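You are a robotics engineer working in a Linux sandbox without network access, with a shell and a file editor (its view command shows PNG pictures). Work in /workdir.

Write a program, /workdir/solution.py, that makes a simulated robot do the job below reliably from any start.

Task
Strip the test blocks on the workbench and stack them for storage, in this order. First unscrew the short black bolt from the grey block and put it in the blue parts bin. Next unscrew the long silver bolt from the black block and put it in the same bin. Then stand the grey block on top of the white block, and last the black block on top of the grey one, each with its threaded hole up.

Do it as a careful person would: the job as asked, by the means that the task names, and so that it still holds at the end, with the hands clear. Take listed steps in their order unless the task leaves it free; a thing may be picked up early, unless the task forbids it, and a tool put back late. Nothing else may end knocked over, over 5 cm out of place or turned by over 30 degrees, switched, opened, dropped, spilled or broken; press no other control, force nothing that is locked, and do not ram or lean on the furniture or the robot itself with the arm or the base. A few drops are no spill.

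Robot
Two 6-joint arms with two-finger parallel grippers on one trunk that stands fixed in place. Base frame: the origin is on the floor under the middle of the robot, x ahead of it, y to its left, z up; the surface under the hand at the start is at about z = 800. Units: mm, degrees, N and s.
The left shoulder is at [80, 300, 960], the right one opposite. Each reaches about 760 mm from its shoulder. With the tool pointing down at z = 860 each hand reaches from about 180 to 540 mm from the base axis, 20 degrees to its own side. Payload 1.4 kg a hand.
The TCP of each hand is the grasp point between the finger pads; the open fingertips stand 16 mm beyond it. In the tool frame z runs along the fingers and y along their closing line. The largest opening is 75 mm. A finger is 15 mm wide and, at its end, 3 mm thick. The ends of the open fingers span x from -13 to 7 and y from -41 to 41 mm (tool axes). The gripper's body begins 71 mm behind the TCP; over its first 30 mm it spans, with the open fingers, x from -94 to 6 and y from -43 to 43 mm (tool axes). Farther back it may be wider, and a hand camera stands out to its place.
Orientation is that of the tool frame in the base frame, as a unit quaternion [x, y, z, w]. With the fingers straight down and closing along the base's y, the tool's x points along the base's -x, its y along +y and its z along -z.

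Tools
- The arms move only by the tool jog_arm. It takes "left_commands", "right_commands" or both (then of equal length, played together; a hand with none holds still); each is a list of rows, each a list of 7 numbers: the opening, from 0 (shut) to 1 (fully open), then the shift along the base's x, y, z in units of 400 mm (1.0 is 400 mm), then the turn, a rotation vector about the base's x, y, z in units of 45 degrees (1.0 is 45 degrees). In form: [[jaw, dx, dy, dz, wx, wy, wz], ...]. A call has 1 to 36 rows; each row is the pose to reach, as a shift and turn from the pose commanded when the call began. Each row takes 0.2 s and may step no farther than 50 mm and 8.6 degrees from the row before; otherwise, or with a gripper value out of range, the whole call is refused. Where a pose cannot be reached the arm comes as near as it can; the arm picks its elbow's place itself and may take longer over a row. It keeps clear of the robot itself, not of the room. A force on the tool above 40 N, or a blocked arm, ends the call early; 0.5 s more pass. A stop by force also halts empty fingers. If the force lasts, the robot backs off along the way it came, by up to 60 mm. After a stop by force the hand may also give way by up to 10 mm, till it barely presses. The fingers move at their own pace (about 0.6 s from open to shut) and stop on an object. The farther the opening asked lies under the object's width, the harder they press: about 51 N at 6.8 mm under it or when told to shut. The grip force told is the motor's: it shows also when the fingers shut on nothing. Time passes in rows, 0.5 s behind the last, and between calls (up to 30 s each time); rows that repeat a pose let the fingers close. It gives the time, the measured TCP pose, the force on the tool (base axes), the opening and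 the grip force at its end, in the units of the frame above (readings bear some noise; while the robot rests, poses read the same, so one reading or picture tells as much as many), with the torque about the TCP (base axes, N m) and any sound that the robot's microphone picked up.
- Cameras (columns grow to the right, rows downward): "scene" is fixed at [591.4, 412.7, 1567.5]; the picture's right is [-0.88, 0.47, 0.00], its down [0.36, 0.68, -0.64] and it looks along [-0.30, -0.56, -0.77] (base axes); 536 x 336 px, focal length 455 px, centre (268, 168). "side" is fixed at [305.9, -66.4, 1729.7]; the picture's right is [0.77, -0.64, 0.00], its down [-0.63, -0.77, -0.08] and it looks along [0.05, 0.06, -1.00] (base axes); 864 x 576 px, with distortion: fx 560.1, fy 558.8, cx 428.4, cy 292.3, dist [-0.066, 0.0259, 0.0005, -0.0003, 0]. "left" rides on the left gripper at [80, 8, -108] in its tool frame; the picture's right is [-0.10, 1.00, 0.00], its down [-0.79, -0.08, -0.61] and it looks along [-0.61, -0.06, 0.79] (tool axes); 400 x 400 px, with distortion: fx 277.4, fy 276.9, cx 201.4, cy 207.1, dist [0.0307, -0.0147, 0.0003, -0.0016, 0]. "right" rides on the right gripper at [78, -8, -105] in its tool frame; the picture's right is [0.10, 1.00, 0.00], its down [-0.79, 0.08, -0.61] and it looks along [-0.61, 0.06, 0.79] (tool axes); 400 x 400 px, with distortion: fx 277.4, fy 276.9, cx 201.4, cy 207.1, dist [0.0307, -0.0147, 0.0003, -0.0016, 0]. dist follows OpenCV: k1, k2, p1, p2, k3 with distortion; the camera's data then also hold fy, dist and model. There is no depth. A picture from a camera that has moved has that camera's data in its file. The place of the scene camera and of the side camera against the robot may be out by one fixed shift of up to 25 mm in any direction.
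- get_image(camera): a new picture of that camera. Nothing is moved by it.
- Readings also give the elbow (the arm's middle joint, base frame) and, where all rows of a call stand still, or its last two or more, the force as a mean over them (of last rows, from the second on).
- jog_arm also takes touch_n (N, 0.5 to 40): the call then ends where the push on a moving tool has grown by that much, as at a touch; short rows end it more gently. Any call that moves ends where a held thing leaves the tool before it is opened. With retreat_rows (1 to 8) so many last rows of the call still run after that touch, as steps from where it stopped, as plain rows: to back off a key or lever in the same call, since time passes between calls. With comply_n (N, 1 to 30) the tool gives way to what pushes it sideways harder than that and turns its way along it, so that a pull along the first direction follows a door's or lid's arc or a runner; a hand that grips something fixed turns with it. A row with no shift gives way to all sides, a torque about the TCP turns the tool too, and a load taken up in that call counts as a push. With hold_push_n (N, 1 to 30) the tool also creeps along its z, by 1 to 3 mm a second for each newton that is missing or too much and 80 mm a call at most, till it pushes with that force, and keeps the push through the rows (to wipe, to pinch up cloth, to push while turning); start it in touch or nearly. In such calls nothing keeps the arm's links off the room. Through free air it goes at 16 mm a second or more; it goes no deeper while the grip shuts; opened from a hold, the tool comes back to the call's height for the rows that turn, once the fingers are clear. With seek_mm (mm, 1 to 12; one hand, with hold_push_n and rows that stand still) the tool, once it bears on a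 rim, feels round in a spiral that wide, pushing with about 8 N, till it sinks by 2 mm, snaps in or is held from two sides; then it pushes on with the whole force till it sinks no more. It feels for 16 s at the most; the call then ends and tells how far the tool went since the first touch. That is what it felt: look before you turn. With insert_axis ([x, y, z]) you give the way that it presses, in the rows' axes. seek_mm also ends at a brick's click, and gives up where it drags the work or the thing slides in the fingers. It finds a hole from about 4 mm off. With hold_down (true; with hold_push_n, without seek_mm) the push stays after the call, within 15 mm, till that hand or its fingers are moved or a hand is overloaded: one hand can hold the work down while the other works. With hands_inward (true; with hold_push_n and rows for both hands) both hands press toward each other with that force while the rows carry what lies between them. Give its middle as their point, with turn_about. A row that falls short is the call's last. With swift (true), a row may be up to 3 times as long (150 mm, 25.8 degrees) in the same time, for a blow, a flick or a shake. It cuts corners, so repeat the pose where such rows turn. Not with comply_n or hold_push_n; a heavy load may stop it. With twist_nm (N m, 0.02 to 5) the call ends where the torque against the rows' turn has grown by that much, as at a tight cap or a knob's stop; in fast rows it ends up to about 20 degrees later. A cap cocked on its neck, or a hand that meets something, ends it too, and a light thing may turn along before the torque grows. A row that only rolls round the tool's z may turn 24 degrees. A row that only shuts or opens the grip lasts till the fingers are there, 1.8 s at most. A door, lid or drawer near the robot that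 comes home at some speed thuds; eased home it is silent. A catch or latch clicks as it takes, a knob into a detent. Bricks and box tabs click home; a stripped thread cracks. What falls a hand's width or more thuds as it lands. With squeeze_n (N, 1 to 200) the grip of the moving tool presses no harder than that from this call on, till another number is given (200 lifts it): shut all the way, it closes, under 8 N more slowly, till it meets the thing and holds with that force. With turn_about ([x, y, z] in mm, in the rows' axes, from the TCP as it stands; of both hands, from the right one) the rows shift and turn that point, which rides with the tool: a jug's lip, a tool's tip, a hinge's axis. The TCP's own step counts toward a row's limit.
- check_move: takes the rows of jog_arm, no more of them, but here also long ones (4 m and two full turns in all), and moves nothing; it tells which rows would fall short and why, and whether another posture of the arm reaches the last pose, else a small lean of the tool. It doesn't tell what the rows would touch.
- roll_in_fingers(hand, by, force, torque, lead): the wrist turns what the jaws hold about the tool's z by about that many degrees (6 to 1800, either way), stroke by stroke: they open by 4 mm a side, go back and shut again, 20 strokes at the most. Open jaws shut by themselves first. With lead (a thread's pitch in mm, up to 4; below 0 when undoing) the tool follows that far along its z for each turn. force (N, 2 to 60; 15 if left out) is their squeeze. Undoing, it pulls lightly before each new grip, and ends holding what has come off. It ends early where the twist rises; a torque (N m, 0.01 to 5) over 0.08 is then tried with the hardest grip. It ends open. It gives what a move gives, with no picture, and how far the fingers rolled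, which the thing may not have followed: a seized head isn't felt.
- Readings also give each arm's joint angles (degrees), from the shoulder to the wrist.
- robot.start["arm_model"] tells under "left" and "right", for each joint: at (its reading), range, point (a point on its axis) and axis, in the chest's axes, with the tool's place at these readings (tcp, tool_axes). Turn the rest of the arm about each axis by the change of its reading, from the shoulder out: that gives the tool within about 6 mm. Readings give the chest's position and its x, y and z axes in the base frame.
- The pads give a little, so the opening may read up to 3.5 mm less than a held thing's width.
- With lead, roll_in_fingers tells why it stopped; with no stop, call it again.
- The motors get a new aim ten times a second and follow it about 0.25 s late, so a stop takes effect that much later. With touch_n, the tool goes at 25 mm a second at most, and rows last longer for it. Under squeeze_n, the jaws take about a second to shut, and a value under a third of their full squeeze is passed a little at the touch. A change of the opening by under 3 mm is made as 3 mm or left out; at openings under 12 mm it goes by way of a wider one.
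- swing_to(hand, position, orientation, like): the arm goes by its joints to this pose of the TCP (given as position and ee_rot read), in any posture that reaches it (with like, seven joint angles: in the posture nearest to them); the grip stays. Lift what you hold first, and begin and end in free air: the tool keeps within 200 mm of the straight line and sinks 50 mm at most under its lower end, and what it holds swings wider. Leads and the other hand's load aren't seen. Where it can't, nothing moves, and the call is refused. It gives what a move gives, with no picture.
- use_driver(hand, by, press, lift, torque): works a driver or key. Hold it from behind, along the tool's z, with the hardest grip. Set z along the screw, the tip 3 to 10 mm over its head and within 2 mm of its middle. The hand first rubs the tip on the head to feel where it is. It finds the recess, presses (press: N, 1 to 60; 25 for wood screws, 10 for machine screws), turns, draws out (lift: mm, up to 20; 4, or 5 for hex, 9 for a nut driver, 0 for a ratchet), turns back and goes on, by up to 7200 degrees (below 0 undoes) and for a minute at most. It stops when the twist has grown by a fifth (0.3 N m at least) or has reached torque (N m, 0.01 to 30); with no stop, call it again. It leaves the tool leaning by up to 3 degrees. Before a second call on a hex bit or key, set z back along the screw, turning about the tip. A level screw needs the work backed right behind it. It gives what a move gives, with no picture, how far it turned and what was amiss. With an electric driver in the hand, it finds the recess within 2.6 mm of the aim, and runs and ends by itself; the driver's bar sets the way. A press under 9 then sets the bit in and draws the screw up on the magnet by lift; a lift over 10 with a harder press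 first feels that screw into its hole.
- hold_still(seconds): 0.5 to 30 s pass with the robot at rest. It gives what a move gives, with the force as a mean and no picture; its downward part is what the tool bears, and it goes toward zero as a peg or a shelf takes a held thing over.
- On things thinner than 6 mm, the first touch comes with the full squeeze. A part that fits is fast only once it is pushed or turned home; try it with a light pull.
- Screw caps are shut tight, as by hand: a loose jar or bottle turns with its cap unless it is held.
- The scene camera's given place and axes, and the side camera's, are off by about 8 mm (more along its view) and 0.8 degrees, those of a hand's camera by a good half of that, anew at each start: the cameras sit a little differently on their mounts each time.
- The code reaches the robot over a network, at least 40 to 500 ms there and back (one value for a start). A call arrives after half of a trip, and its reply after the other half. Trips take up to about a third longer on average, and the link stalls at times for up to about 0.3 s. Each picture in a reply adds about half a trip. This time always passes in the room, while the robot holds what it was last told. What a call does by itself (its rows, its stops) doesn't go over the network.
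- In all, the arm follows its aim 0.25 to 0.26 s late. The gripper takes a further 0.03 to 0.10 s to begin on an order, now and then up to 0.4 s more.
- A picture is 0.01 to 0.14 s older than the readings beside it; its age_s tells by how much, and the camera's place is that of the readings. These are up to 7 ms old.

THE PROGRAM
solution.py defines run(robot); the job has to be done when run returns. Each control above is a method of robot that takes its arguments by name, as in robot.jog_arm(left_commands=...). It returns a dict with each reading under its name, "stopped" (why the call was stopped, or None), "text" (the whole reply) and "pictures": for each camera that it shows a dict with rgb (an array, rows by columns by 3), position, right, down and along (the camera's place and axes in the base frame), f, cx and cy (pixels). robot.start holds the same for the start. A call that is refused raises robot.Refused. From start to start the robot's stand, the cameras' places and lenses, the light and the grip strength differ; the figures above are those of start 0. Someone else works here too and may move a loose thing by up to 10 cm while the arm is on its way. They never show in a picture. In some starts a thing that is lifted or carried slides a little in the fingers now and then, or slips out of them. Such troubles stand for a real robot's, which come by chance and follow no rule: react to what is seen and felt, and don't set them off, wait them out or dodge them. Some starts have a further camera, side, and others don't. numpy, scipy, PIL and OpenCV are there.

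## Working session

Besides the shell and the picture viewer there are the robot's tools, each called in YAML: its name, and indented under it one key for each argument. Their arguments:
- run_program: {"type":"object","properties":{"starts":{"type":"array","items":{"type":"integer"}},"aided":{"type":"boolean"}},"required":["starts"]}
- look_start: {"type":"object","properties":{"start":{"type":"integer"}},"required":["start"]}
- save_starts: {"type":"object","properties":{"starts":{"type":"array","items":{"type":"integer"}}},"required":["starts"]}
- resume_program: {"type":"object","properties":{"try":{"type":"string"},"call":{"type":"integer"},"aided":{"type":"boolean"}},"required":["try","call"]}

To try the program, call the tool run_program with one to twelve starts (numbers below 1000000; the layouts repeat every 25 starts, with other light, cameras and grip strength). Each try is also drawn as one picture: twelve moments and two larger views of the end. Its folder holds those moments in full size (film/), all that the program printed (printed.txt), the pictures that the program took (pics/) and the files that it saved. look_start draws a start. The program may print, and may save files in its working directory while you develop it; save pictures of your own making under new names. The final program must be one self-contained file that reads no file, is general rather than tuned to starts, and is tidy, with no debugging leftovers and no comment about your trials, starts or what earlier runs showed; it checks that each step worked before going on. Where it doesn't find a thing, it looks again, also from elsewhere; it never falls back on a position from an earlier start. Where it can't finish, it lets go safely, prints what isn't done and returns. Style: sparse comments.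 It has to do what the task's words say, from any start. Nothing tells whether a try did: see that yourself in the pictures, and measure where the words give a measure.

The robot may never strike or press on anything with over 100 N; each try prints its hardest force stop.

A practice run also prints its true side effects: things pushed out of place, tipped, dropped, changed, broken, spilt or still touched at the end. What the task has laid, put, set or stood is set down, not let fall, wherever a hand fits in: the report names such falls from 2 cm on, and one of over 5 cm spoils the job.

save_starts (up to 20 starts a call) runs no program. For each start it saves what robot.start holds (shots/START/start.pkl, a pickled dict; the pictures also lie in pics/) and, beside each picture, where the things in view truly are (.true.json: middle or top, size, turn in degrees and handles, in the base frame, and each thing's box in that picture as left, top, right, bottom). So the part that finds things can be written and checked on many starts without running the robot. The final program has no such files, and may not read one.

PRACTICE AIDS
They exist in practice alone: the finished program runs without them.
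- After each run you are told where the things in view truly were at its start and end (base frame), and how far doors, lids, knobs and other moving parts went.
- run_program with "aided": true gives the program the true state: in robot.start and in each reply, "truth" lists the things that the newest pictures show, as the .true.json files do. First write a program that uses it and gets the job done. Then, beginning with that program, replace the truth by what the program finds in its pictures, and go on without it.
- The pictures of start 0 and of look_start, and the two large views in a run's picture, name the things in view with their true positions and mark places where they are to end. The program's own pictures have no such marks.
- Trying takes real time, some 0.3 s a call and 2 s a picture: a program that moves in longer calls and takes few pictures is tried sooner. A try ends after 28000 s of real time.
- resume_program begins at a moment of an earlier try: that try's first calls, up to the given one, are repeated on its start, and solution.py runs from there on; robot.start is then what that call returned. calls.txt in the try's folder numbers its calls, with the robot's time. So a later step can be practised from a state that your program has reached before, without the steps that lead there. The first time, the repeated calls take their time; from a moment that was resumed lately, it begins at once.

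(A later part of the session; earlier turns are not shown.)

```bash
cd /workdir; cat dev/runner.py; cat dev/p_geom.py; cat dev/p_hand.py
```

```text
import sys,pickle,time,traceback
import numpy as np
import p_job,p_hand
np.set_printoptions(suppress=True,precision=1,linewidth=200)
def main(robot,fn=None):
    out=open('notes.txt','w'); views=[]; st={'n':0,'rig':None}; t0=time.time()
    def fmt(x):
        if isinstance(x,(float,np.floating)): return f'{x:.2f}'
        return str(x).replace('np.float64','').replace('array','')
    def note(*a):
        print(f"[{st['n']} {st['rig'].state['clock'] if st['rig'] else 0:.0f}s v{len(views)-1}]",*map(fmt,a),file=out,flush=True)
    p_job.note=note
    call=p_hand.Rig.call; last={}
    def mycall(self,tool,**kw):
        st['n']+=1; st['rig']=self
        r=call(self,tool,**kw)
        if r.get('stopped'): note('STOP',r['stopped'])
        extra=[k for k in r if 'sound' in k or 'short' in k or 'heard' in k]
        for k in extra: note('EXTRA',k,r[k])
        if 'truth' in r:
            T=[(t['name'],t['centre'],t['yaw'],t['tilt']) for t in r['truth'] if t['name'][:4] not in('dowe','pin ')]
            new=[t for t in T if not any(t[0]==o[0] and np.linalg.norm(np.subtract(t[1],o[1]))<6 and abs(t[3]-o[3])<5 for o in last.get('T',[]))]
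            if new: note('TRUTH',new); last['T']=[t if t in new else min(last['T'],key=lambda o:(o[0]!=t[0])*1e3+np.linalg.norm(np.subtract(t[1],o[1]))) for t in T]
        return r
    p_hand.Rig.call=mycall
    look=p_hand.Hand.look
    def mylook(self):
        v=look(self); views.append(dict(n=st['n'],hand=self.name,T=v.T.copy(),tool=v.tool.copy(),K=v.K,dist=v.dist,opening=self.opening,free=np.packbits(v.free),rgb=v.rgb.astype('u1'),truth=self.rig.state.get('truth'))); return v
    p_hand.Hand.look=mylook
    try: (fn or p_job.run)(robot)
    except Exception:
        note(traceback.format_exc()); print(traceback.format_exc()[-400:])
    finally:
        note('real time',time.time()-t0); pickle.dump(views,open('views.pkl','wb'))
import cv2
import numpy as np
from scipy import ndimage
from scipy.optimize import least_squares
from scipy.spatial.transform import Rotation

TABLE = 800.0
BLOCK = np.array([55.7, 61.7, 66.7])
HOLE = np.array([-8.0, -18.0])
BOLTS = {"grey": (30.0, 18.0), "black": (49.0, 37.0)}  # length, and head above the block when screwed in
PITCH = 1.25
BIN_SIDE = np.array([[-63, 47, 0], [-69, 51, 37], [-55, 52, 72], [66, 51, 73], [45, 53, 0], [-40, 53, 0]], float)
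BIN_HULL = np.r_[BIN_SIDE, BIN_SIDE * [1, -1, 1]]
BIN_FLOOR = 5.0
WORK_AREA = (np.array([500.0, 0.0]), np.array([260.0, 400.0]))  # middle and half size
FULL = 75.0
FINGERTIPS = np.array([[6.0, -39.25, 16.0], [6.0, 39.25, 16.0]])
UP = np.array([0.0, 0.0, 1.0])
DOWN = np.diag([-1.0, 1.0, -1.0])


def rot(v):
    return Rotation.from_rotvec(np.asarray(v, float), degrees=True).as_matrix()


def rotvec(R):
    return Rotation.from_matrix(R).as_rotvec(degrees=True)


def pose(R=np.eye(3), p=(0, 0, 0)):
    T = np.eye(4)
    T[:3, :3], T[:3, 3] = R, p
    return T


def inv(T):
    return pose(T[:3, :3].T, -T[:3, :3].T @ T[:3, 3])


def apply(T, points):
    return np.asarray(points, float) @ T[:3, :3].T + T[:3, 3]


def shifted(T, d):
    return pose(T[:3, :3], T[:3, 3] + d)


def standing(x, y, yaw, z=TABLE):
    return pose(rot([0, 0, yaw]), [x, y, z])


def tool_at(p, heading, tilt, roll=0.0):
    """Tool pose with the fingers leaning from straight down toward heading."""
    return pose(rot([0, 0, heading]) @ rot([0, -tilt, 0]) @ DOWN @ rot([0, 0, roll]), p)


def backed(T, distance):
    return shifted(T, -distance * T[:3, 2])


def yaw_of(T):
    return np.degrees(np.arctan2(T[1, 0], T[0, 0]))


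def wrap(a, period=360.0):
    return (a + period / 2) % period - period / 2


def norm(v):
    return float(np.linalg.norm(v))


def angle(a, b):
    return np.degrees(np.arccos(np.clip(a @ b / norm(a) / norm(b), -1, 1)))


class Chain:
    """Kinematics of one arm: base yaw, three pitch joints, wrist yaw and roll."""

    def __init__(self, model, chest):
        use = [i for i, a in enumerate(model["axis"]) if norm(a) > 0.5]
        self.use = use
        self.at = np.array(model["at"])[use]
        self.limits = np.array(model["range"])[use]
        self.points = np.array(model["point"])[use] + chest
        self.axes = np.array([np.array(model["axis"][i]) / norm(model["axis"][i]) for i in use])
        axes = Rotation.from_matrix(np.array(model["tool_axes"]).T).as_matrix()
        self.home = pose(axes, np.array(model["tcp"]) + chest)
        P, A = self.points, self.axes
        self.wrist = P[5] + A[5] * ((P[4] - P[5]) @ A[5])
        self.wrist_in_tool = apply(inv(self.home), self.wrist)
        self.out = np.cross(A[1], UP)
        self.links = [np.array([d @ self.out, d[2]]) for d in (P[2] - P[1], P[3] - P[2], self.wrist - P[3])]

    def frames(self, q):
        T, out = np.eye(4), []
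        for p, a, d in zip(self.points, self.axes, np.asarray(q) - self.at):
            R = cv2.Rodrigues(a * np.radians(d))[0]
            T = T @ pose(R, p - R @ p)
            out.append(T)
        return out

    def forward(self, q):
        return self.frames(q)[-1] @ self.home

    def inverse(self, T):
        """Joint angles for the tool pose T with the elbow up, or None if out of reach."""
        P, A = self.points, self.axes
        w = apply(T, self.wrist_in_tool) - P[0]
        turn = np.degrees(np.arctan2(w[1], w[0]) - np.arctan2(self.out[1], self.out[0]))
        back = cv2.Rodrigues(UP * np.radians(-turn))[0]
        w, z = back @ w + P[0] - P[1], back @ T[:3, 2]
        z0 = self.home[:3, 2]
        heading = lambda v: np.arctan2(v[0], v[1])
        pitch = heading((z @ self.out, z[2])) - heading((z0 @ self.out, z0[2]))
        pitch = wrap(pitch, 2 * np.pi)
        l1, l2, l3 = (norm(v) for v in self.links)
        h1, h2, h3 = (heading(v) for v in self.links)
        goal = np.array([w @ self.out - l3 * np.sin(h3 + pitch), w[2] - l3 * np.cos(h3 + pitch)])
        d = norm(goal)
        if not abs(l1 - l2) + 1 < d < l1 + l2 - 0.5:
            return None
        upper = heading(goal) - np.arccos((l1 * l1 + d * d - l2 * l2) / (2 * l1 * d)) - h1
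        fore = heading(goal) + np.arccos((l2 * l2 + d * d - l1 * l1) / (2 * l2 * d)) - h2
        side = np.sign(np.cross(A[4], z0) @ A[1]) * (np.arcsin(np.clip(z @ A[1], -1, 1)) - np.arcsin(z0 @ A[1]))
        q = self.at + np.r_[turn * A[0, 2], np.degrees([upper, fore - upper, pitch - fore, side]), 0]
        x = self.forward(q)[:3, 0]
        q[5] += np.degrees(np.arctan2(np.cross(x, T[:3, 0]) @ T[:3, 2], x @ T[:3, 0])) * np.sign(A[5] @ z0)
        return q

    def margin(self, q):
        """Degrees to the nearest joint limit; the stretched elbow counts as one."""
        if q is None:
            return -90.0
        bend = np.degrees(np.arctan2(*self.links[1]) - np.arctan2(*self.links[0])) + q[2] - self.at[2]
        return float(min((q - self.limits[:, 0]).min(), (self.limits[:, 1] - q).min(), bend - 10))


class View:
    """One picture with its camera; T takes camera axes to the base frame."""

    def __init__(self, pic):
        self.rgb = pic["rgb"].astype(np.float32)
        self.smooth = cv2.GaussianBlur(self.rgb / max(np.percentile(self.rgb, 70), 20.0), (0, 0), 0.7).astype(np.float32)
        self.h, self.w = self.rgb.shape[:2]
        self.K = np.array([[pic["f"], 0, pic["cx"]], [0, pic.get("fy", pic["f"]), pic["cy"]], [0, 0, 1.0]])
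        self.dist = np.asarray(pic.get("dist", np.zeros(5)), float)
        axes = Rotation.from_matrix(np.c_[pic["right"], pic["down"], pic["along"]]).as_matrix()
        self.T = pose(axes, pic["position"])
        self.free = np.ones((self.h, self.w), np.uint8)
        self.tool = None

    def project(self, points):
        c = apply(inv(self.T), points)
        z = np.maximum(c[..., 2], 5.0)
        x, y = np.clip(c[..., 0] / z, -1.6, 1.6), np.clip(c[..., 1] / z, -1.6, 1.6)
        k1, k2, p1, p2, k3 = self.dist
        r2 = x * x + y * y
        s = 1 + r2 * (k1 + r2 * (k2 + r2 * k3))
        u = x * s + 2 * p1 * x * y + p2 * (r2 + 2 * x * x)
        v = y * s + p1 * (r2 + 2 * y * y) + 2 * p2 * x * y
        return np.stack([u * self.K[0, 0] + self.K[0, 2], v * self.K[1, 1] + self.K[1, 2]], -1)

    def rays(self, uv):
        n = cv2.undistortPoints(np.asarray(uv, float).reshape(-1, 1, 2), self.K, self.dist)[:, 0]
        return np.c_[n, np.ones(len(n))] @ self.T[:3, :3].T

    def on_level(self, uv, z):
        d = self.rays(uv)
        return self.T[:3, 3] + d * ((z - self.T[2, 3]) / np.minimum(d[:, 2], -1e-3))[:, None]

    def sample(self, image, uv, mode=cv2.INTER_LINEAR):
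        flat = np.asarray(uv, np.float32).reshape(-1, 2)
        pad = np.concatenate([flat, np.zeros((-len(flat) % 512, 2), np.float32)]).reshape(-1, 512, 2)
        out = cv2.remap(image, pad, None, mode, borderMode=cv2.BORDER_CONSTANT)
        return out.reshape(-1, *image.shape[2:])[:len(flat)].reshape(*uv.shape[:-1], *image.shape[2:])

    def outline(self, points, grow=0):
        mask = np.zeros((self.h, self.w), np.uint8)
        hull = cv2.convexHull(np.round(self.project(points) * 16).astype(np.int32))
        cv2.fillConvexPoly(mask, hull, 1, shift=4)
        return resized(mask, grow)

    def hide(self, points, grow=3):
        self.free &= 1 - self.outline(points, grow)


def resized(mask, by):
    if by == 0:
        return mask
    kernel = cv2.getStructuringElement(cv2.MORPH_ELLIPSE, (2 * abs(by) + 1,) * 2)
    return (cv2.dilate if by > 0 else cv2.erode)(mask, kernel)


def find_fingertip(gray, uv, r=26, up=4):
    u0, v0 = int(uv[0]) - r, int(uv[1]) - r
    big = cv2.resize(gray[v0:v0 + 2 * r + 12, u0:u0 + 2 * r], None, fx=up, fy=up, interpolation=cv2.INTER_CUBIC)
    dark, light = np.percentile(big, [3, 70])
    _, labels, stats, _ = cv2.connectedComponentsWithStats((big < (dark + light) / 2).astype(np.uint8))
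    if len(stats) < 2 or dark > 0.7 * light:
        return None
    k = 1 + np.argmax(stats[1:, 4])
    top = stats[k, 1]
    end = labels[top + up:top + 4 * up] == k
    if top == 0 or len(end) < 3 * up or not 5 < end[2 * up].sum() / up < 10.5:
        return None
    return np.array([u0 + (np.nonzero(end)[1].mean() + 0.5) / up - 0.5, v0 + top / up - 0.5])


def calibrate_mount(view, gray, mount):
    """The camera's pose in the tool frame, corrected by where it sees the open fingertips."""
    view.T = mount
    seen = [find_fingertip(gray, uv) for uv in view.project(FINGERTIPS)]
    if any(uv is None for uv in seen):
        return None
    moved = lambda x: pose(rot(x[3:]) @ mount[:3, :3], mount[:3, 3] + x[:3])

    def misfit(x):
        view.T = moved(x)
        return np.r_[(view.project(FINGERTIPS) - seen).ravel() / 0.3, x[:3] / 3.0, x[3:] / 0.3]

    fit = least_squares(misfit, np.zeros(6))
    return moved(fit.x) if fit.cost < 20 else None
from p_geom import *
import functools
from scipy.spatial import ConvexHull


class Hand:
    def __init__(self, rig, name):
        self.rig, self.name = rig, name
        self.sign = 1 if name == "left" else -1
        self.chain = Chain(rig.state["arm_model"][name], np.array(rig.state["chest position"]))
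        self.jaw = self.opening
        self.nominal = inv(self.pose) @ View(rig.state["pictures"][name]).T
        self.mount = self.nominal

    def read(self, key):
        return self.rig.state[f"{self.name}_{key}"]

    @property
    def pose(self):
        return pose(Rotation.from_quat(self.read("ee_rot")).as_matrix(), self.read("position"))

    @property
    def joints(self):
        return np.array(self.read("joint angles"))[self.chain.use]

    @property
    def opening(self):
        return float(self.read("opening"))

    def margin(self, T):
        return self.chain.margin(self.chain.inverse(T))

    def play(self, origin, path, **options):
        """Send the poses of path as rows relative to origin; returns why it stopped, if it did."""
        for i in range(0, len(path), 36):
            part = path[i:i + 36]
            rows = [[float(np.clip(self.jaw / FULL, 0, 1)), *((T[:3, 3] - origin[:3, 3]) / 400).tolist(),
                     *(rotvec(T[:3, :3] @ origin[:3, :3].T) / 45).tolist()] for T in part]
            reply = self.rig.call("jog_arm", **{self.name + "_commands": rows}, **options)
            if reply["stopped"]:
                return reply["stopped"]
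            origin = part[-1]
        return None

    def follow(self, curve, step, turn, **options):
        """Run along curve(s), s from 0 to 1, easing in and out."""
        origin = curve(0.0)
        for n in range(1, 400):
            s = np.arange(1, n + 1) / n
            path = [curve(t) for t in 0.5 * s + 0.25 * (1 - np.cos(np.pi * s))]
            worst = max(max(norm(b[:3, 3] - a[:3, 3]) / step, norm(rotvec(b[:3, :3] @ a[:3, :3].T)) / turn)
                        for a, b in zip([origin] + path, path))
            if worst <= 1:
                return self.play(origin, path, **options)

    def line(self, T, step=25.0, turn=7.0, **options):
        A = self.pose
        d, w = T[:3, 3] - A[:3, 3], rotvec(T[:3, :3] @ A[:3, :3].T)
        return self.follow(lambda s: pose(rot(w * s) @ A[:3, :3], A[:3, 3] + d * s), step, turn, **options)

    def sweep(self, route, step=40.0, turn=8.0):
        """Go through the joint angles in route."""
        route = np.array([self.joints, *route])
        way = np.r_[0, np.cumsum(np.linalg.norm(np.diff(route, axis=0) * [1, 1, 1, 0.6, 0.6, 0.5], axis=1) + 1e-3)]
        return self.follow(lambda s: self.chain.forward([np.interp(s * way[-1], way, q) for q in route.T]), step, turn)

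    def settle(self, T, tol=1.0, tries=4):
        for _ in range(tries):
            A = self.pose
            if norm(T[:3, 3] - A[:3, 3]) < tol and norm(rotvec(T[:3, :3] @ A[:3, :3].T)) < 1.0:
                break
            self.line(T)

    def grip(self, width, **options):
        self.jaw = width
        return self.play(np.eye(4), [np.eye(4)] * 2, **options)

    def heading(self, p):
        d = np.asarray(p)[:2] - self.chain.points[0][:2]
        return np.degrees(np.arctan2(d[1], d[0]))

    def outline(self):
        """Convex pieces that cover the whole arm, in the base frame."""
        frames = self.chain.frames(self.joints)
        joints = [apply(frames[i], self.chain.points[i]) for i in (1, 2, 3)]
        cube = box_points([-45] * 3, [45] * 3)
        links = [np.r_[a + cube, b + cube] for a, b in zip(joints, joints[1:])]
        return links + [apply(self.pose, part) for part in gripper_parts(self.opening) + WRIST_PARTS]

    def look(self):
        view = View(self.rig.call("get_image", camera=self.name)["pictures"][self.name])
        view.tool = view.T @ inv(self.nominal)
        view.T = view.tool @ self.mount
        for part in gripper_parts(self.opening):
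            view.hide(apply(view.tool, part))
        for other in self.rig.hands:
            for part in other.outline() if other is not self else []:
                if apply(inv(view.T), part)[:, 2].min() > 20:
                    view.hide(part, 8)
        return view


def box_points(lo, hi):
    return np.array([[x, y, z] for x in (lo[0], hi[0]) for y in (lo[1], hi[1]) for z in (lo[2], hi[2])], float)


def gripper_parts(opening):
    """Convex pieces of the gripper in the tool frame: two fingers and the body."""
    finger = np.array([[7, 0, 16], [7, 4, 16], [-6, 0, 16], [-6, 4, 16], [7, 14, -18], [7, 25, -38], [7, 26, -70],
                       [7, 0, -70], [-50, 0, -28], [-50, 25, -38], [-60, 0, -70], [-60, 26, -70]], float)
    finger[:, 1] += opening / 2
    return [finger, finger * [1, -1, 1], box_points([-94, -64, -100], [12, 64, -64])]


WRIST_PARTS = [box_points([-94, -40, -260], [0, 40, -100]), box_points([-130, -35, -205], [-94, 35, -130]),
               np.r_[box_points([62, -26, -128], [98, 26, -90]), box_points([0, -8, -150], [1, 8, -130])]]


@functools.lru_cache(None)
def gripper_cloud(opening):
    """Points on the surface of the gripper, wrist and camera, in the tool frame."""
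    points = []
    for i, part in enumerate(gripper_parts(opening) + WRIST_PARTS):
        pitch = 8.0 if i < 2 else 14.0
        mix = np.array([[a, b, 10 - a - b] for a in range(11) for b in range(11 - a)]) / 10
        dense = (mix @ part[ConvexHull(part).simplices]).reshape(-1, 3)
        points += [part, dense[np.unique(np.round(dense / pitch), axis=0, return_index=True)[1]]]
    return np.concatenate(points)


def clearance(points, boxes):
    """Least distance from the points to the bench and to the boxes, each (pose, low corner, high corner)."""
    least = points[:, 2].min() - TABLE
    low = points[points[:, 2] < 1060]
    for T, lo, hi in boxes if len(low) else []:
        p = (low - T[:3, 3]) @ T[:3, :3]
        d = np.maximum(lo - p, p - hi)
        least = min(least, (np.linalg.norm(np.maximum(d, 0), axis=1) + np.minimum(d.max(1), 0)).min())
    return least


class Rig:
    def __init__(self, robot):
        self.robot, self.state = robot, dict(robot.start)
        self.hands = [Hand(self, "left"), Hand(self, "right")]

    def call(self, tool, **arguments):
        reply = getattr(self.robot, tool)(**arguments)
        self.state.update({k: v for k, v in reply.items() if k != "pictures"})
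        return reply

    def fixed_views(self):
        for camera in ("side", "scene"):
            if camera in self.state["pictures"]:
                view = View(self.call("get_image", camera=camera)["pictures"][camera])
                for hand in self.hands:
                    for part in hand.outline():
                        view.hide(part, 6)
                yield view
```

```bash
cd /workdir; cat dev/p_see.py
```

```text
from p_hand import *

CORNERS = box_points([-0.5, -0.5, 0], [0.5, 0.5, 1])
EDGES = [(i, i | b, [(k, (i >> (2 - k)) & 1) for k in range(3) if 4 >> k != b])
         for i in range(8) for b in (1, 2, 4) if not i & b]
TONES = {"black": (0.0, 0.43), "grey": (0.43, 0.92), "white": (0.92, 3.0)}


def block_points(T, grow=0.0):
    return apply(T, CORNERS * (BLOCK + 2 * grow) - [0, 0, grow])


def faces_seen(eye, size):
    """For an eye in the block's frame: seen[..., axis, side]."""
    return np.stack([eye < CORNERS[0] * size, eye > CORNERS[7] * size], -1)


def edge_field(view, bins=12):
    """How clearly an edge of each direction runs near each pixel, from 0 to 1."""
    if not hasattr(view, "field"):
        tone = np.log(view.smooth + 0.25)
        sharp = cv2.GaussianBlur(tone, (0, 0), 0.8) - cv2.GaussianBlur(tone, (0, 0), 4.0)
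        gx, gy = cv2.Sobel(sharp, cv2.CV_32F, 1, 0) / 8, cv2.Sobel(sharp, cv2.CV_32F, 0, 1) / 8
        xx, xy, yy = (cv2.GaussianBlur((a * b).mean(2), (0, 0), 1.0) for a, b in ((gx, gx), (gx, gy), (gy, gy)))
        noise = np.sqrt(np.median((xx + yy)[view.free > 0]))
        layers = []
        for a in np.arange(bins) * np.pi / bins:
            c, s = np.cos(a), np.sin(a)
            across, along = s * s * xx - 2 * c * s * xy + c * c * yy, c * c * xx + 2 * c * s * xy + s * s * yy
            r = np.maximum(np.sqrt(np.abs(across)) - 2.0 * np.sqrt(np.abs(along)), 0)
            layers.append(cv2.GaussianBlur((r / (r + 2 * noise)).astype(np.float32), (0, 0), 1.2))
        view.field = np.stack(layers, -1)
    return view.field


def search_blocks(view, centre, reach, z=TABLE, count=10):
    """Upright block poses near centre whose outline lies on the picture's edges, best first."""
    field, eye = edge_field(view), view.T[:3, 3]
    size = np.array([BLOCK[:2].mean(), BLOCK[:2].mean(), BLOCK[2]])
    step = float(np.clip(2.5 * (eye[2] - z) / view.K[0, 0], 3.0, 5.0))
    gx, gy = np.meshgrid(*(np.arange(c - r, c + r + 1, step) for c, r in zip(centre[:2], np.broadcast_to(reach, 2))))
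    spots = np.stack([gx, gy, np.full_like(gx, z)], -1).reshape(-1, 3)
    live = np.nonzero(view.sample(resized(view.free, 12), view.project(spots + [0, 0, 40]), cv2.INTER_NEAREST))[0]
    best, best_yaw = np.zeros(len(spots)), np.zeros(len(spots))
    along = (np.arange(5)[:, None] + 0.5) / 5
    for yaw in np.arange(0, 90, 7.5) if len(live) else []:
        R = rot([0, 0, yaw])
        uv = view.project(spots[live, None] + (CORNERS * size) @ R.T)
        seen = faces_seen((eye - spots[live]) @ R, size)
        total, shown, full = np.zeros((3, len(live)))
        for a, b, (f, g) in EDGES:
            faces = seen[:, f[0], f[1]].astype(int) + seen[:, g[0], g[1]]
            d = uv[:, b] - uv[:, a]
            weight = np.array([0, 1, 0.5])[faces] * np.hypot(*d.T)
            k = np.round(np.arctan2(d[:, 1], d[:, 0]) / np.pi * field.shape[2]).astype(int) % field.shape[2]
            p = np.round(uv[:, None, a] + along * d[:, None]).astype(int)
            u, v = np.clip(p[..., 0], 0, view.w - 1), np.clip(p[..., 1], 0, view.h - 1)
            free = view.free[v, u] * (u == p[..., 0]) * (v == p[..., 1])
            total += weight * (field[v, u, k[:, None]] * free).mean(1)
            shown += weight * free.mean(1)
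            full += weight
        score = total / (0.7 * shown + 0.3 * full + 1e-6)
        better = score > best[live]
        best[live[better]], best_yaw[live[better]] = score[better], yaw
    grid = best.reshape(gx.shape)
    peaks = np.nonzero(((grid == ndimage.maximum_filter(grid, int(20 / step) | 1)) & (grid > 0.15)).ravel())[0]
    return [standing(*spots[i, :2], best_yaw[i], z) for i in peaks[np.argsort(-best[peaks])][:count]]


GAMMA = 2.2


def steepness(profile):
    slope = profile[:, 2:] - profile[:, :-2]
    slope = slope - 0.8 * ndimage.median_filter(slope, (1, 17, 1), mode="nearest")
    return np.sqrt((slope ** 2).mean(2))


def measure_edges(view, T, reach):
    """For pieces of the block's visible edges: 3D middle, picture normal, matched place and strength."""
    seen = faces_seen(apply(inv(T), view.T[:3, 3]), BLOCK)
    corners, points, kinds = CORNERS * BLOCK, [], []
    for a, b, (f, g) in EDGES:
        faces = int(seen[f]) + int(seen[g])
        if faces and norm(np.diff(view.project(apply(T, corners[[a, b]])), axis=0)) > 10:
            t = np.linspace(0.08, 0.92, 28).reshape(4, 7, 1)
            points.append(corners[a] + t * (corners[b] - corners[a]))
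            kinds += [faces] * 4
    points, kinds = np.concatenate(points), np.array(kinds)
    uv = view.project(apply(T, points))
    d = uv[:, -1] - uv[:, 0]
    length = np.linalg.norm(d, axis=1) + 1e-6
    normal = np.c_[-d[:, 1], d[:, 0]] / length[:, None]
    offsets = np.arange(-reach - 4, reach + 4.01, 0.5)
    grid = uv[:, :, None] + offsets[:, None] * normal[:, None, None]
    near = np.abs(offsets) <= min(reach, 3) + 1
    free = view.sample(view.free, grid[:, :, near], cv2.INTER_NEAREST).min(2).astype(np.float32)
    profile = (view.sample(view.smooth, grid) * free[..., None, None]).sum(1) / (free.sum(1)[:, None, None] + 1e-6)
    strength, exact = steepness(np.log(profile + 0.25)), steepness(profile ** GAMMA)
    offsets, rows = offsets[1:-1], np.arange(len(points))
    peak = (strength == ndimage.maximum_filter1d(strength, 3, axis=1)) & (np.abs(offsets) <= reach)
    liking = peak * strength / (strength + 0.03) * np.exp(-0.5 * (offsets / (1.2 * reach)) ** 2)
    i = np.clip(liking.argmax(1), 3, len(offsets) - 4)
    step = strength[rows, i]
    i = i - 2 + exact[rows[:, None], i[:, None] + np.arange(-2, 3)].argmax(1)
    lo, mid, hi = exact[rows, i - 1], exact[rows, i], exact[rows, i + 1]
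    shift = offsets[i] + np.clip(0.25 * (hi - lo) / np.maximum(2 * mid - lo - hi, 1e-9), -0.5, 0.5)
    clear = step ** 2 / (step ** 2 + 0.012 ** 2) * (liking.max(1) > 0)
    weight = np.where(kinds == 1, 1.0, 0.4) * np.sqrt(length)
    return points[:, 3], normal, uv[:, 3] + shift[:, None] * normal, clear, weight * (free.sum(1) >= 4), weight


def fit_block(view, T, level=None, reaches=(6, 4, 2.5, 2), loose=(3.5, 12.0, 90.0)):
    """Refine a block's pose on its edges; it is drawn to the tilt, height and yaw of level."""
    level = T if level is None else level
    middle = np.array([0, 0, BLOCK[2] / 2])
    for reach in reaches:
        points, normal, target, clear, weight, whole = measure_edges(view, T, reach)
        trust = clear * weight / whole.mean()

        def moved(x):
            R = cv2.Rodrigues(np.radians(x[3:]))[0] @ T[:3, :3]
            return pose(R, apply(T, middle) + x[:3] - R @ middle)

        def misfit(x):
            M = moved(x)
            return np.r_[((view.project(apply(M, points)) - target) * normal).sum(1),
                         np.degrees(M[:3, 2] @ level[:3, :2]) / loose[0], (M[2, 3] - level[2, 3]) / loose[1],
                         wrap(yaw_of(inv(level) @ M), 90) / loose[2]]

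        r0 = misfit(np.zeros(6))
        J = np.stack([(misfit(0.05 * e) - r0) / 0.05 for e in np.eye(6)], 1)
        x = np.zeros(6)
        for scale in np.geomspace(reach, max(0.5, reach / 5), 6):
            w = np.r_[trust / (1 + ((r0 + J @ x)[:-4] / scale) ** 2) / 0.6 ** 2, np.ones(4)]
            H = J.T @ (w[:, None] * J) + 1e-3 * np.eye(6)
            x = -np.linalg.solve(H, J.T @ (w * r0))
        r, T = (r0 + J @ x), moved(x)
    match = (clear * weight * np.exp(-0.5 * (r[:-4] / 0.8) ** 2)).sum()
    score = match / (0.75 * weight.sum() + 0.25 * whole.sum()) - 0.01 * (r[-4:] ** 2).sum()
    return Sighting(T, score, weight.sum() / whole.sum(), np.sqrt(np.diag(np.linalg.inv(H))))


class Sighting:
    def __init__(self, T, score, shown, spread):
        self.T, self.score, self.shown, self.spread = T, score, shown, spread
        self.tone, self.hole = None, 0.0

    def looks(self, name):
        return TONES[name][0] <= self.tone < TONES[name][1]


def block_tone(view, T):
    """Brightness of the block's top against the bench around it; None if it isn't plain and colourless."""
    top = view.outline(apply(T, CORNERS[1::2] * BLOCK), -1) & view.free
    body = view.outline(block_points(T))
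    size = int(np.sqrt(body.sum()) / 2) + 3
    ring = resized(body, size) & (1 - resized(body, 2)) & view.free & (1 - blue_mask(view))
    if top.sum() < 30 or ring.sum() < 30 or (blue_mask(view) & body).sum() > 0.3 * body.sum():
        return None
    gray = view.rgb.mean(2)
    colour = np.median(view.rgb[top > 0], 0)
    if np.ptp(colour) > 0.4 * colour.max() + 12:
        return None
    return float(np.median(gray[top > 0]) / np.percentile(gray[ring > 0], 65))


def blue_mask(view):
    if not hasattr(view, "blue"):
        r, g, b = cv2.split(cv2.GaussianBlur(view.rgb, (0, 0), 0.8))
        view.blue = ((b > 1.55 * g + 8) & (b > 1.4 * r + 8)).astype(np.uint8)
    return view.blue


def sight_blocks(view, centre, reach, z=TABLE, count=8):
    """Upright blocks near centre, best first, each turned so that its hole lies where it is seen."""
    found = []
    for guess in search_blocks(view, centre, reach, z, count):
        best = max((fit_block(view, guess @ standing(0, 0, turn, 0)) for turn in (0, 90)), key=lambda s: s.score)
        if best.score > 0.4:
            level = standing(0, 0, 0, z)
            best = max([best] + [fit_block(view, slid(view, best.T, d), level) for d in (-0.04, 0.04)],
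                       key=lambda s: s.score)
            best.T = max((best.T @ standing(0, 0, turn, 0) for turn in (0, 180)), key=lambda T: hole_contrast(view, T))
            best.tone, best.hole = block_tone(view, best.T), hole_contrast(view, best.T)
            if best.tone is not None:
                found.append(best)
    found.sort(key=lambda s: -s.score)
    return [s for i, s in enumerate(found) if all(norm(s.T[:2, 3] - o.T[:2, 3]) > 45 for o in found[:i])]


def slid(view, T, share):
    """The upright pose moved along the line of sight by a share of its distance."""
    middle = apply(T, [0, 0, BLOCK[2] / 2])
    x, y, z = middle + share * (middle - view.T[:3, 3])
    return standing(x, y, yaw_of(T), z - BLOCK[2] / 2)


def ring_points(radius, z, at=HOLE, n=12):
    a = np.arange(n) * 2 * np.pi / n
    return np.c_[at[0] + radius * np.cos(a), at[1] + radius * np.sin(a), np.full(n, z)]


def hole_contrast(view, T):
    """How much the threaded insert's place stands out from the rest of the block's top."""
    gray = np.log(view.smooth.mean(2) + 0.25)
    top = view.outline(apply(T, CORNERS[1::2] * BLOCK), -1) & view.free
    disc = view.outline(apply(T, ring_points(6.0, BLOCK[2]))) & view.free
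    if disc.sum() < 8 or top.sum() < 30:
        return 0.0
    return float(np.abs(gray[disc > 0] - np.median(gray[top > 0])).mean())


def blue_patch(view):
    """The blue pixels that lie over the work area."""
    count, labels, stats, middles = cv2.connectedComponentsWithStats(resized(resized(blue_mask(view) & view.free, 1), -1))
    spots = view.on_level(np.nan_to_num(middles), TABLE + 35)[:, :2]
    area = stats[:, 4] * (np.abs(spots - WORK_AREA[0]) < WORK_AREA[1]).all(1) * (np.arange(count) > 0)
    if area.max() < 300:
        return None
    keep = (area > 0.03 * area.max()) & (np.linalg.norm(spots - spots[area.argmax()], axis=1) < 170)
    return keep[labels].astype(np.uint8)


def outside_hull(view, model, points):
    uv = view.project(model)
    a = uv[cv2.convexHull(uv.astype(np.float32), returnPoints=False)[:, 0]]
    d = np.roll(a, -1, 0) - a
    normal = np.c_[d[:, 1], -d[:, 0]] / (np.linalg.norm(d, axis=1)[:, None] + 1e-9)
    return ((points[:, None] - a) * normal).sum(2).max(1) + 0.5


def sight_bin(view, yaws=range(0, 360, 45)):
    """The bin's pose from the outline of its blue patch; its low lip faces its -x."""
    patch = blue_patch(view)
    if patch is None:
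        return None
    points = np.concatenate(cv2.findContours(patch, cv2.RETR_EXTERNAL, cv2.CHAIN_APPROX_NONE)[0])[:, 0]
    inner = cv2.erode(view.free, np.ones((7, 7), np.uint8), borderValue=0)
    points = points[inner[points[:, 1], points[:, 0]] > 0]
    if len(points) < 50:
        return None
    points = points[::max(1, len(points) // 120)].astype(float)
    x, y, _ = view.on_level(points.mean(0), TABLE + 35)[0]
    placed = lambda p: pose(rot([p[4], p[5], 0]) @ rot([0, 0, p[3]]), p[:3])

    def misfit(p, scale):
        d = outside_hull(view, apply(placed(p), BIN_HULL), points)
        s = np.where(d > 0, 3 * scale, scale)
        return np.r_[0.6 * np.sign(d) * s * np.sqrt(np.log1p((d / s) ** 2)), (p[2] - TABLE) / 10, p[4:] / 2.0]

    found = []
    for yaw in yaws:
        p = np.array([x, y, TABLE, yaw, 0, 0])
        for scale in (5.0, 1.2):
            p = least_squares(misfit, p, args=(scale,), x_scale=[3, 3, 3, 3, 1, 1], max_nfev=20, ftol=1e-4).x
        hull = apply(placed(p), BIN_HULL)
        body = view.outline(hull)
        overlap = (body & patch).sum() / (((body & view.free) | patch).sum() + 1.0)
        on_edge = np.exp(-0.5 * (outside_hull(view, hull, points) / 1.5) ** 2).mean()
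        shown = (body & view.free).sum() / (cv2.contourArea(cv2.convexHull(view.project(hull).astype(np.float32))) + 1)
        found.append(Sighting(placed(p), overlap * on_edge, shown, None))
    return max(found, key=lambda s: s.score)


def track_block(view, T, level, loose=(2.0, 8.0, 20.0), reach=9.0):
    """Refit a block that is expected within some millimetres of T."""
    right, down = view.T[:3, 0], view.T[:3, 1]
    starts = [T] + [shifted(T, reach * 0.7 * d) for d in (right, -right, down, -down)]
    fits = [fit_block(view, S, level, (9, 6, 4, 2.5, 2), loose) for S in starts]
    best = max(fits, key=lambda s: s.score)
    return max([best, fit_block(view, best.T, level, (4, 2.5, 2), loose)], key=lambda s: s.score)
```

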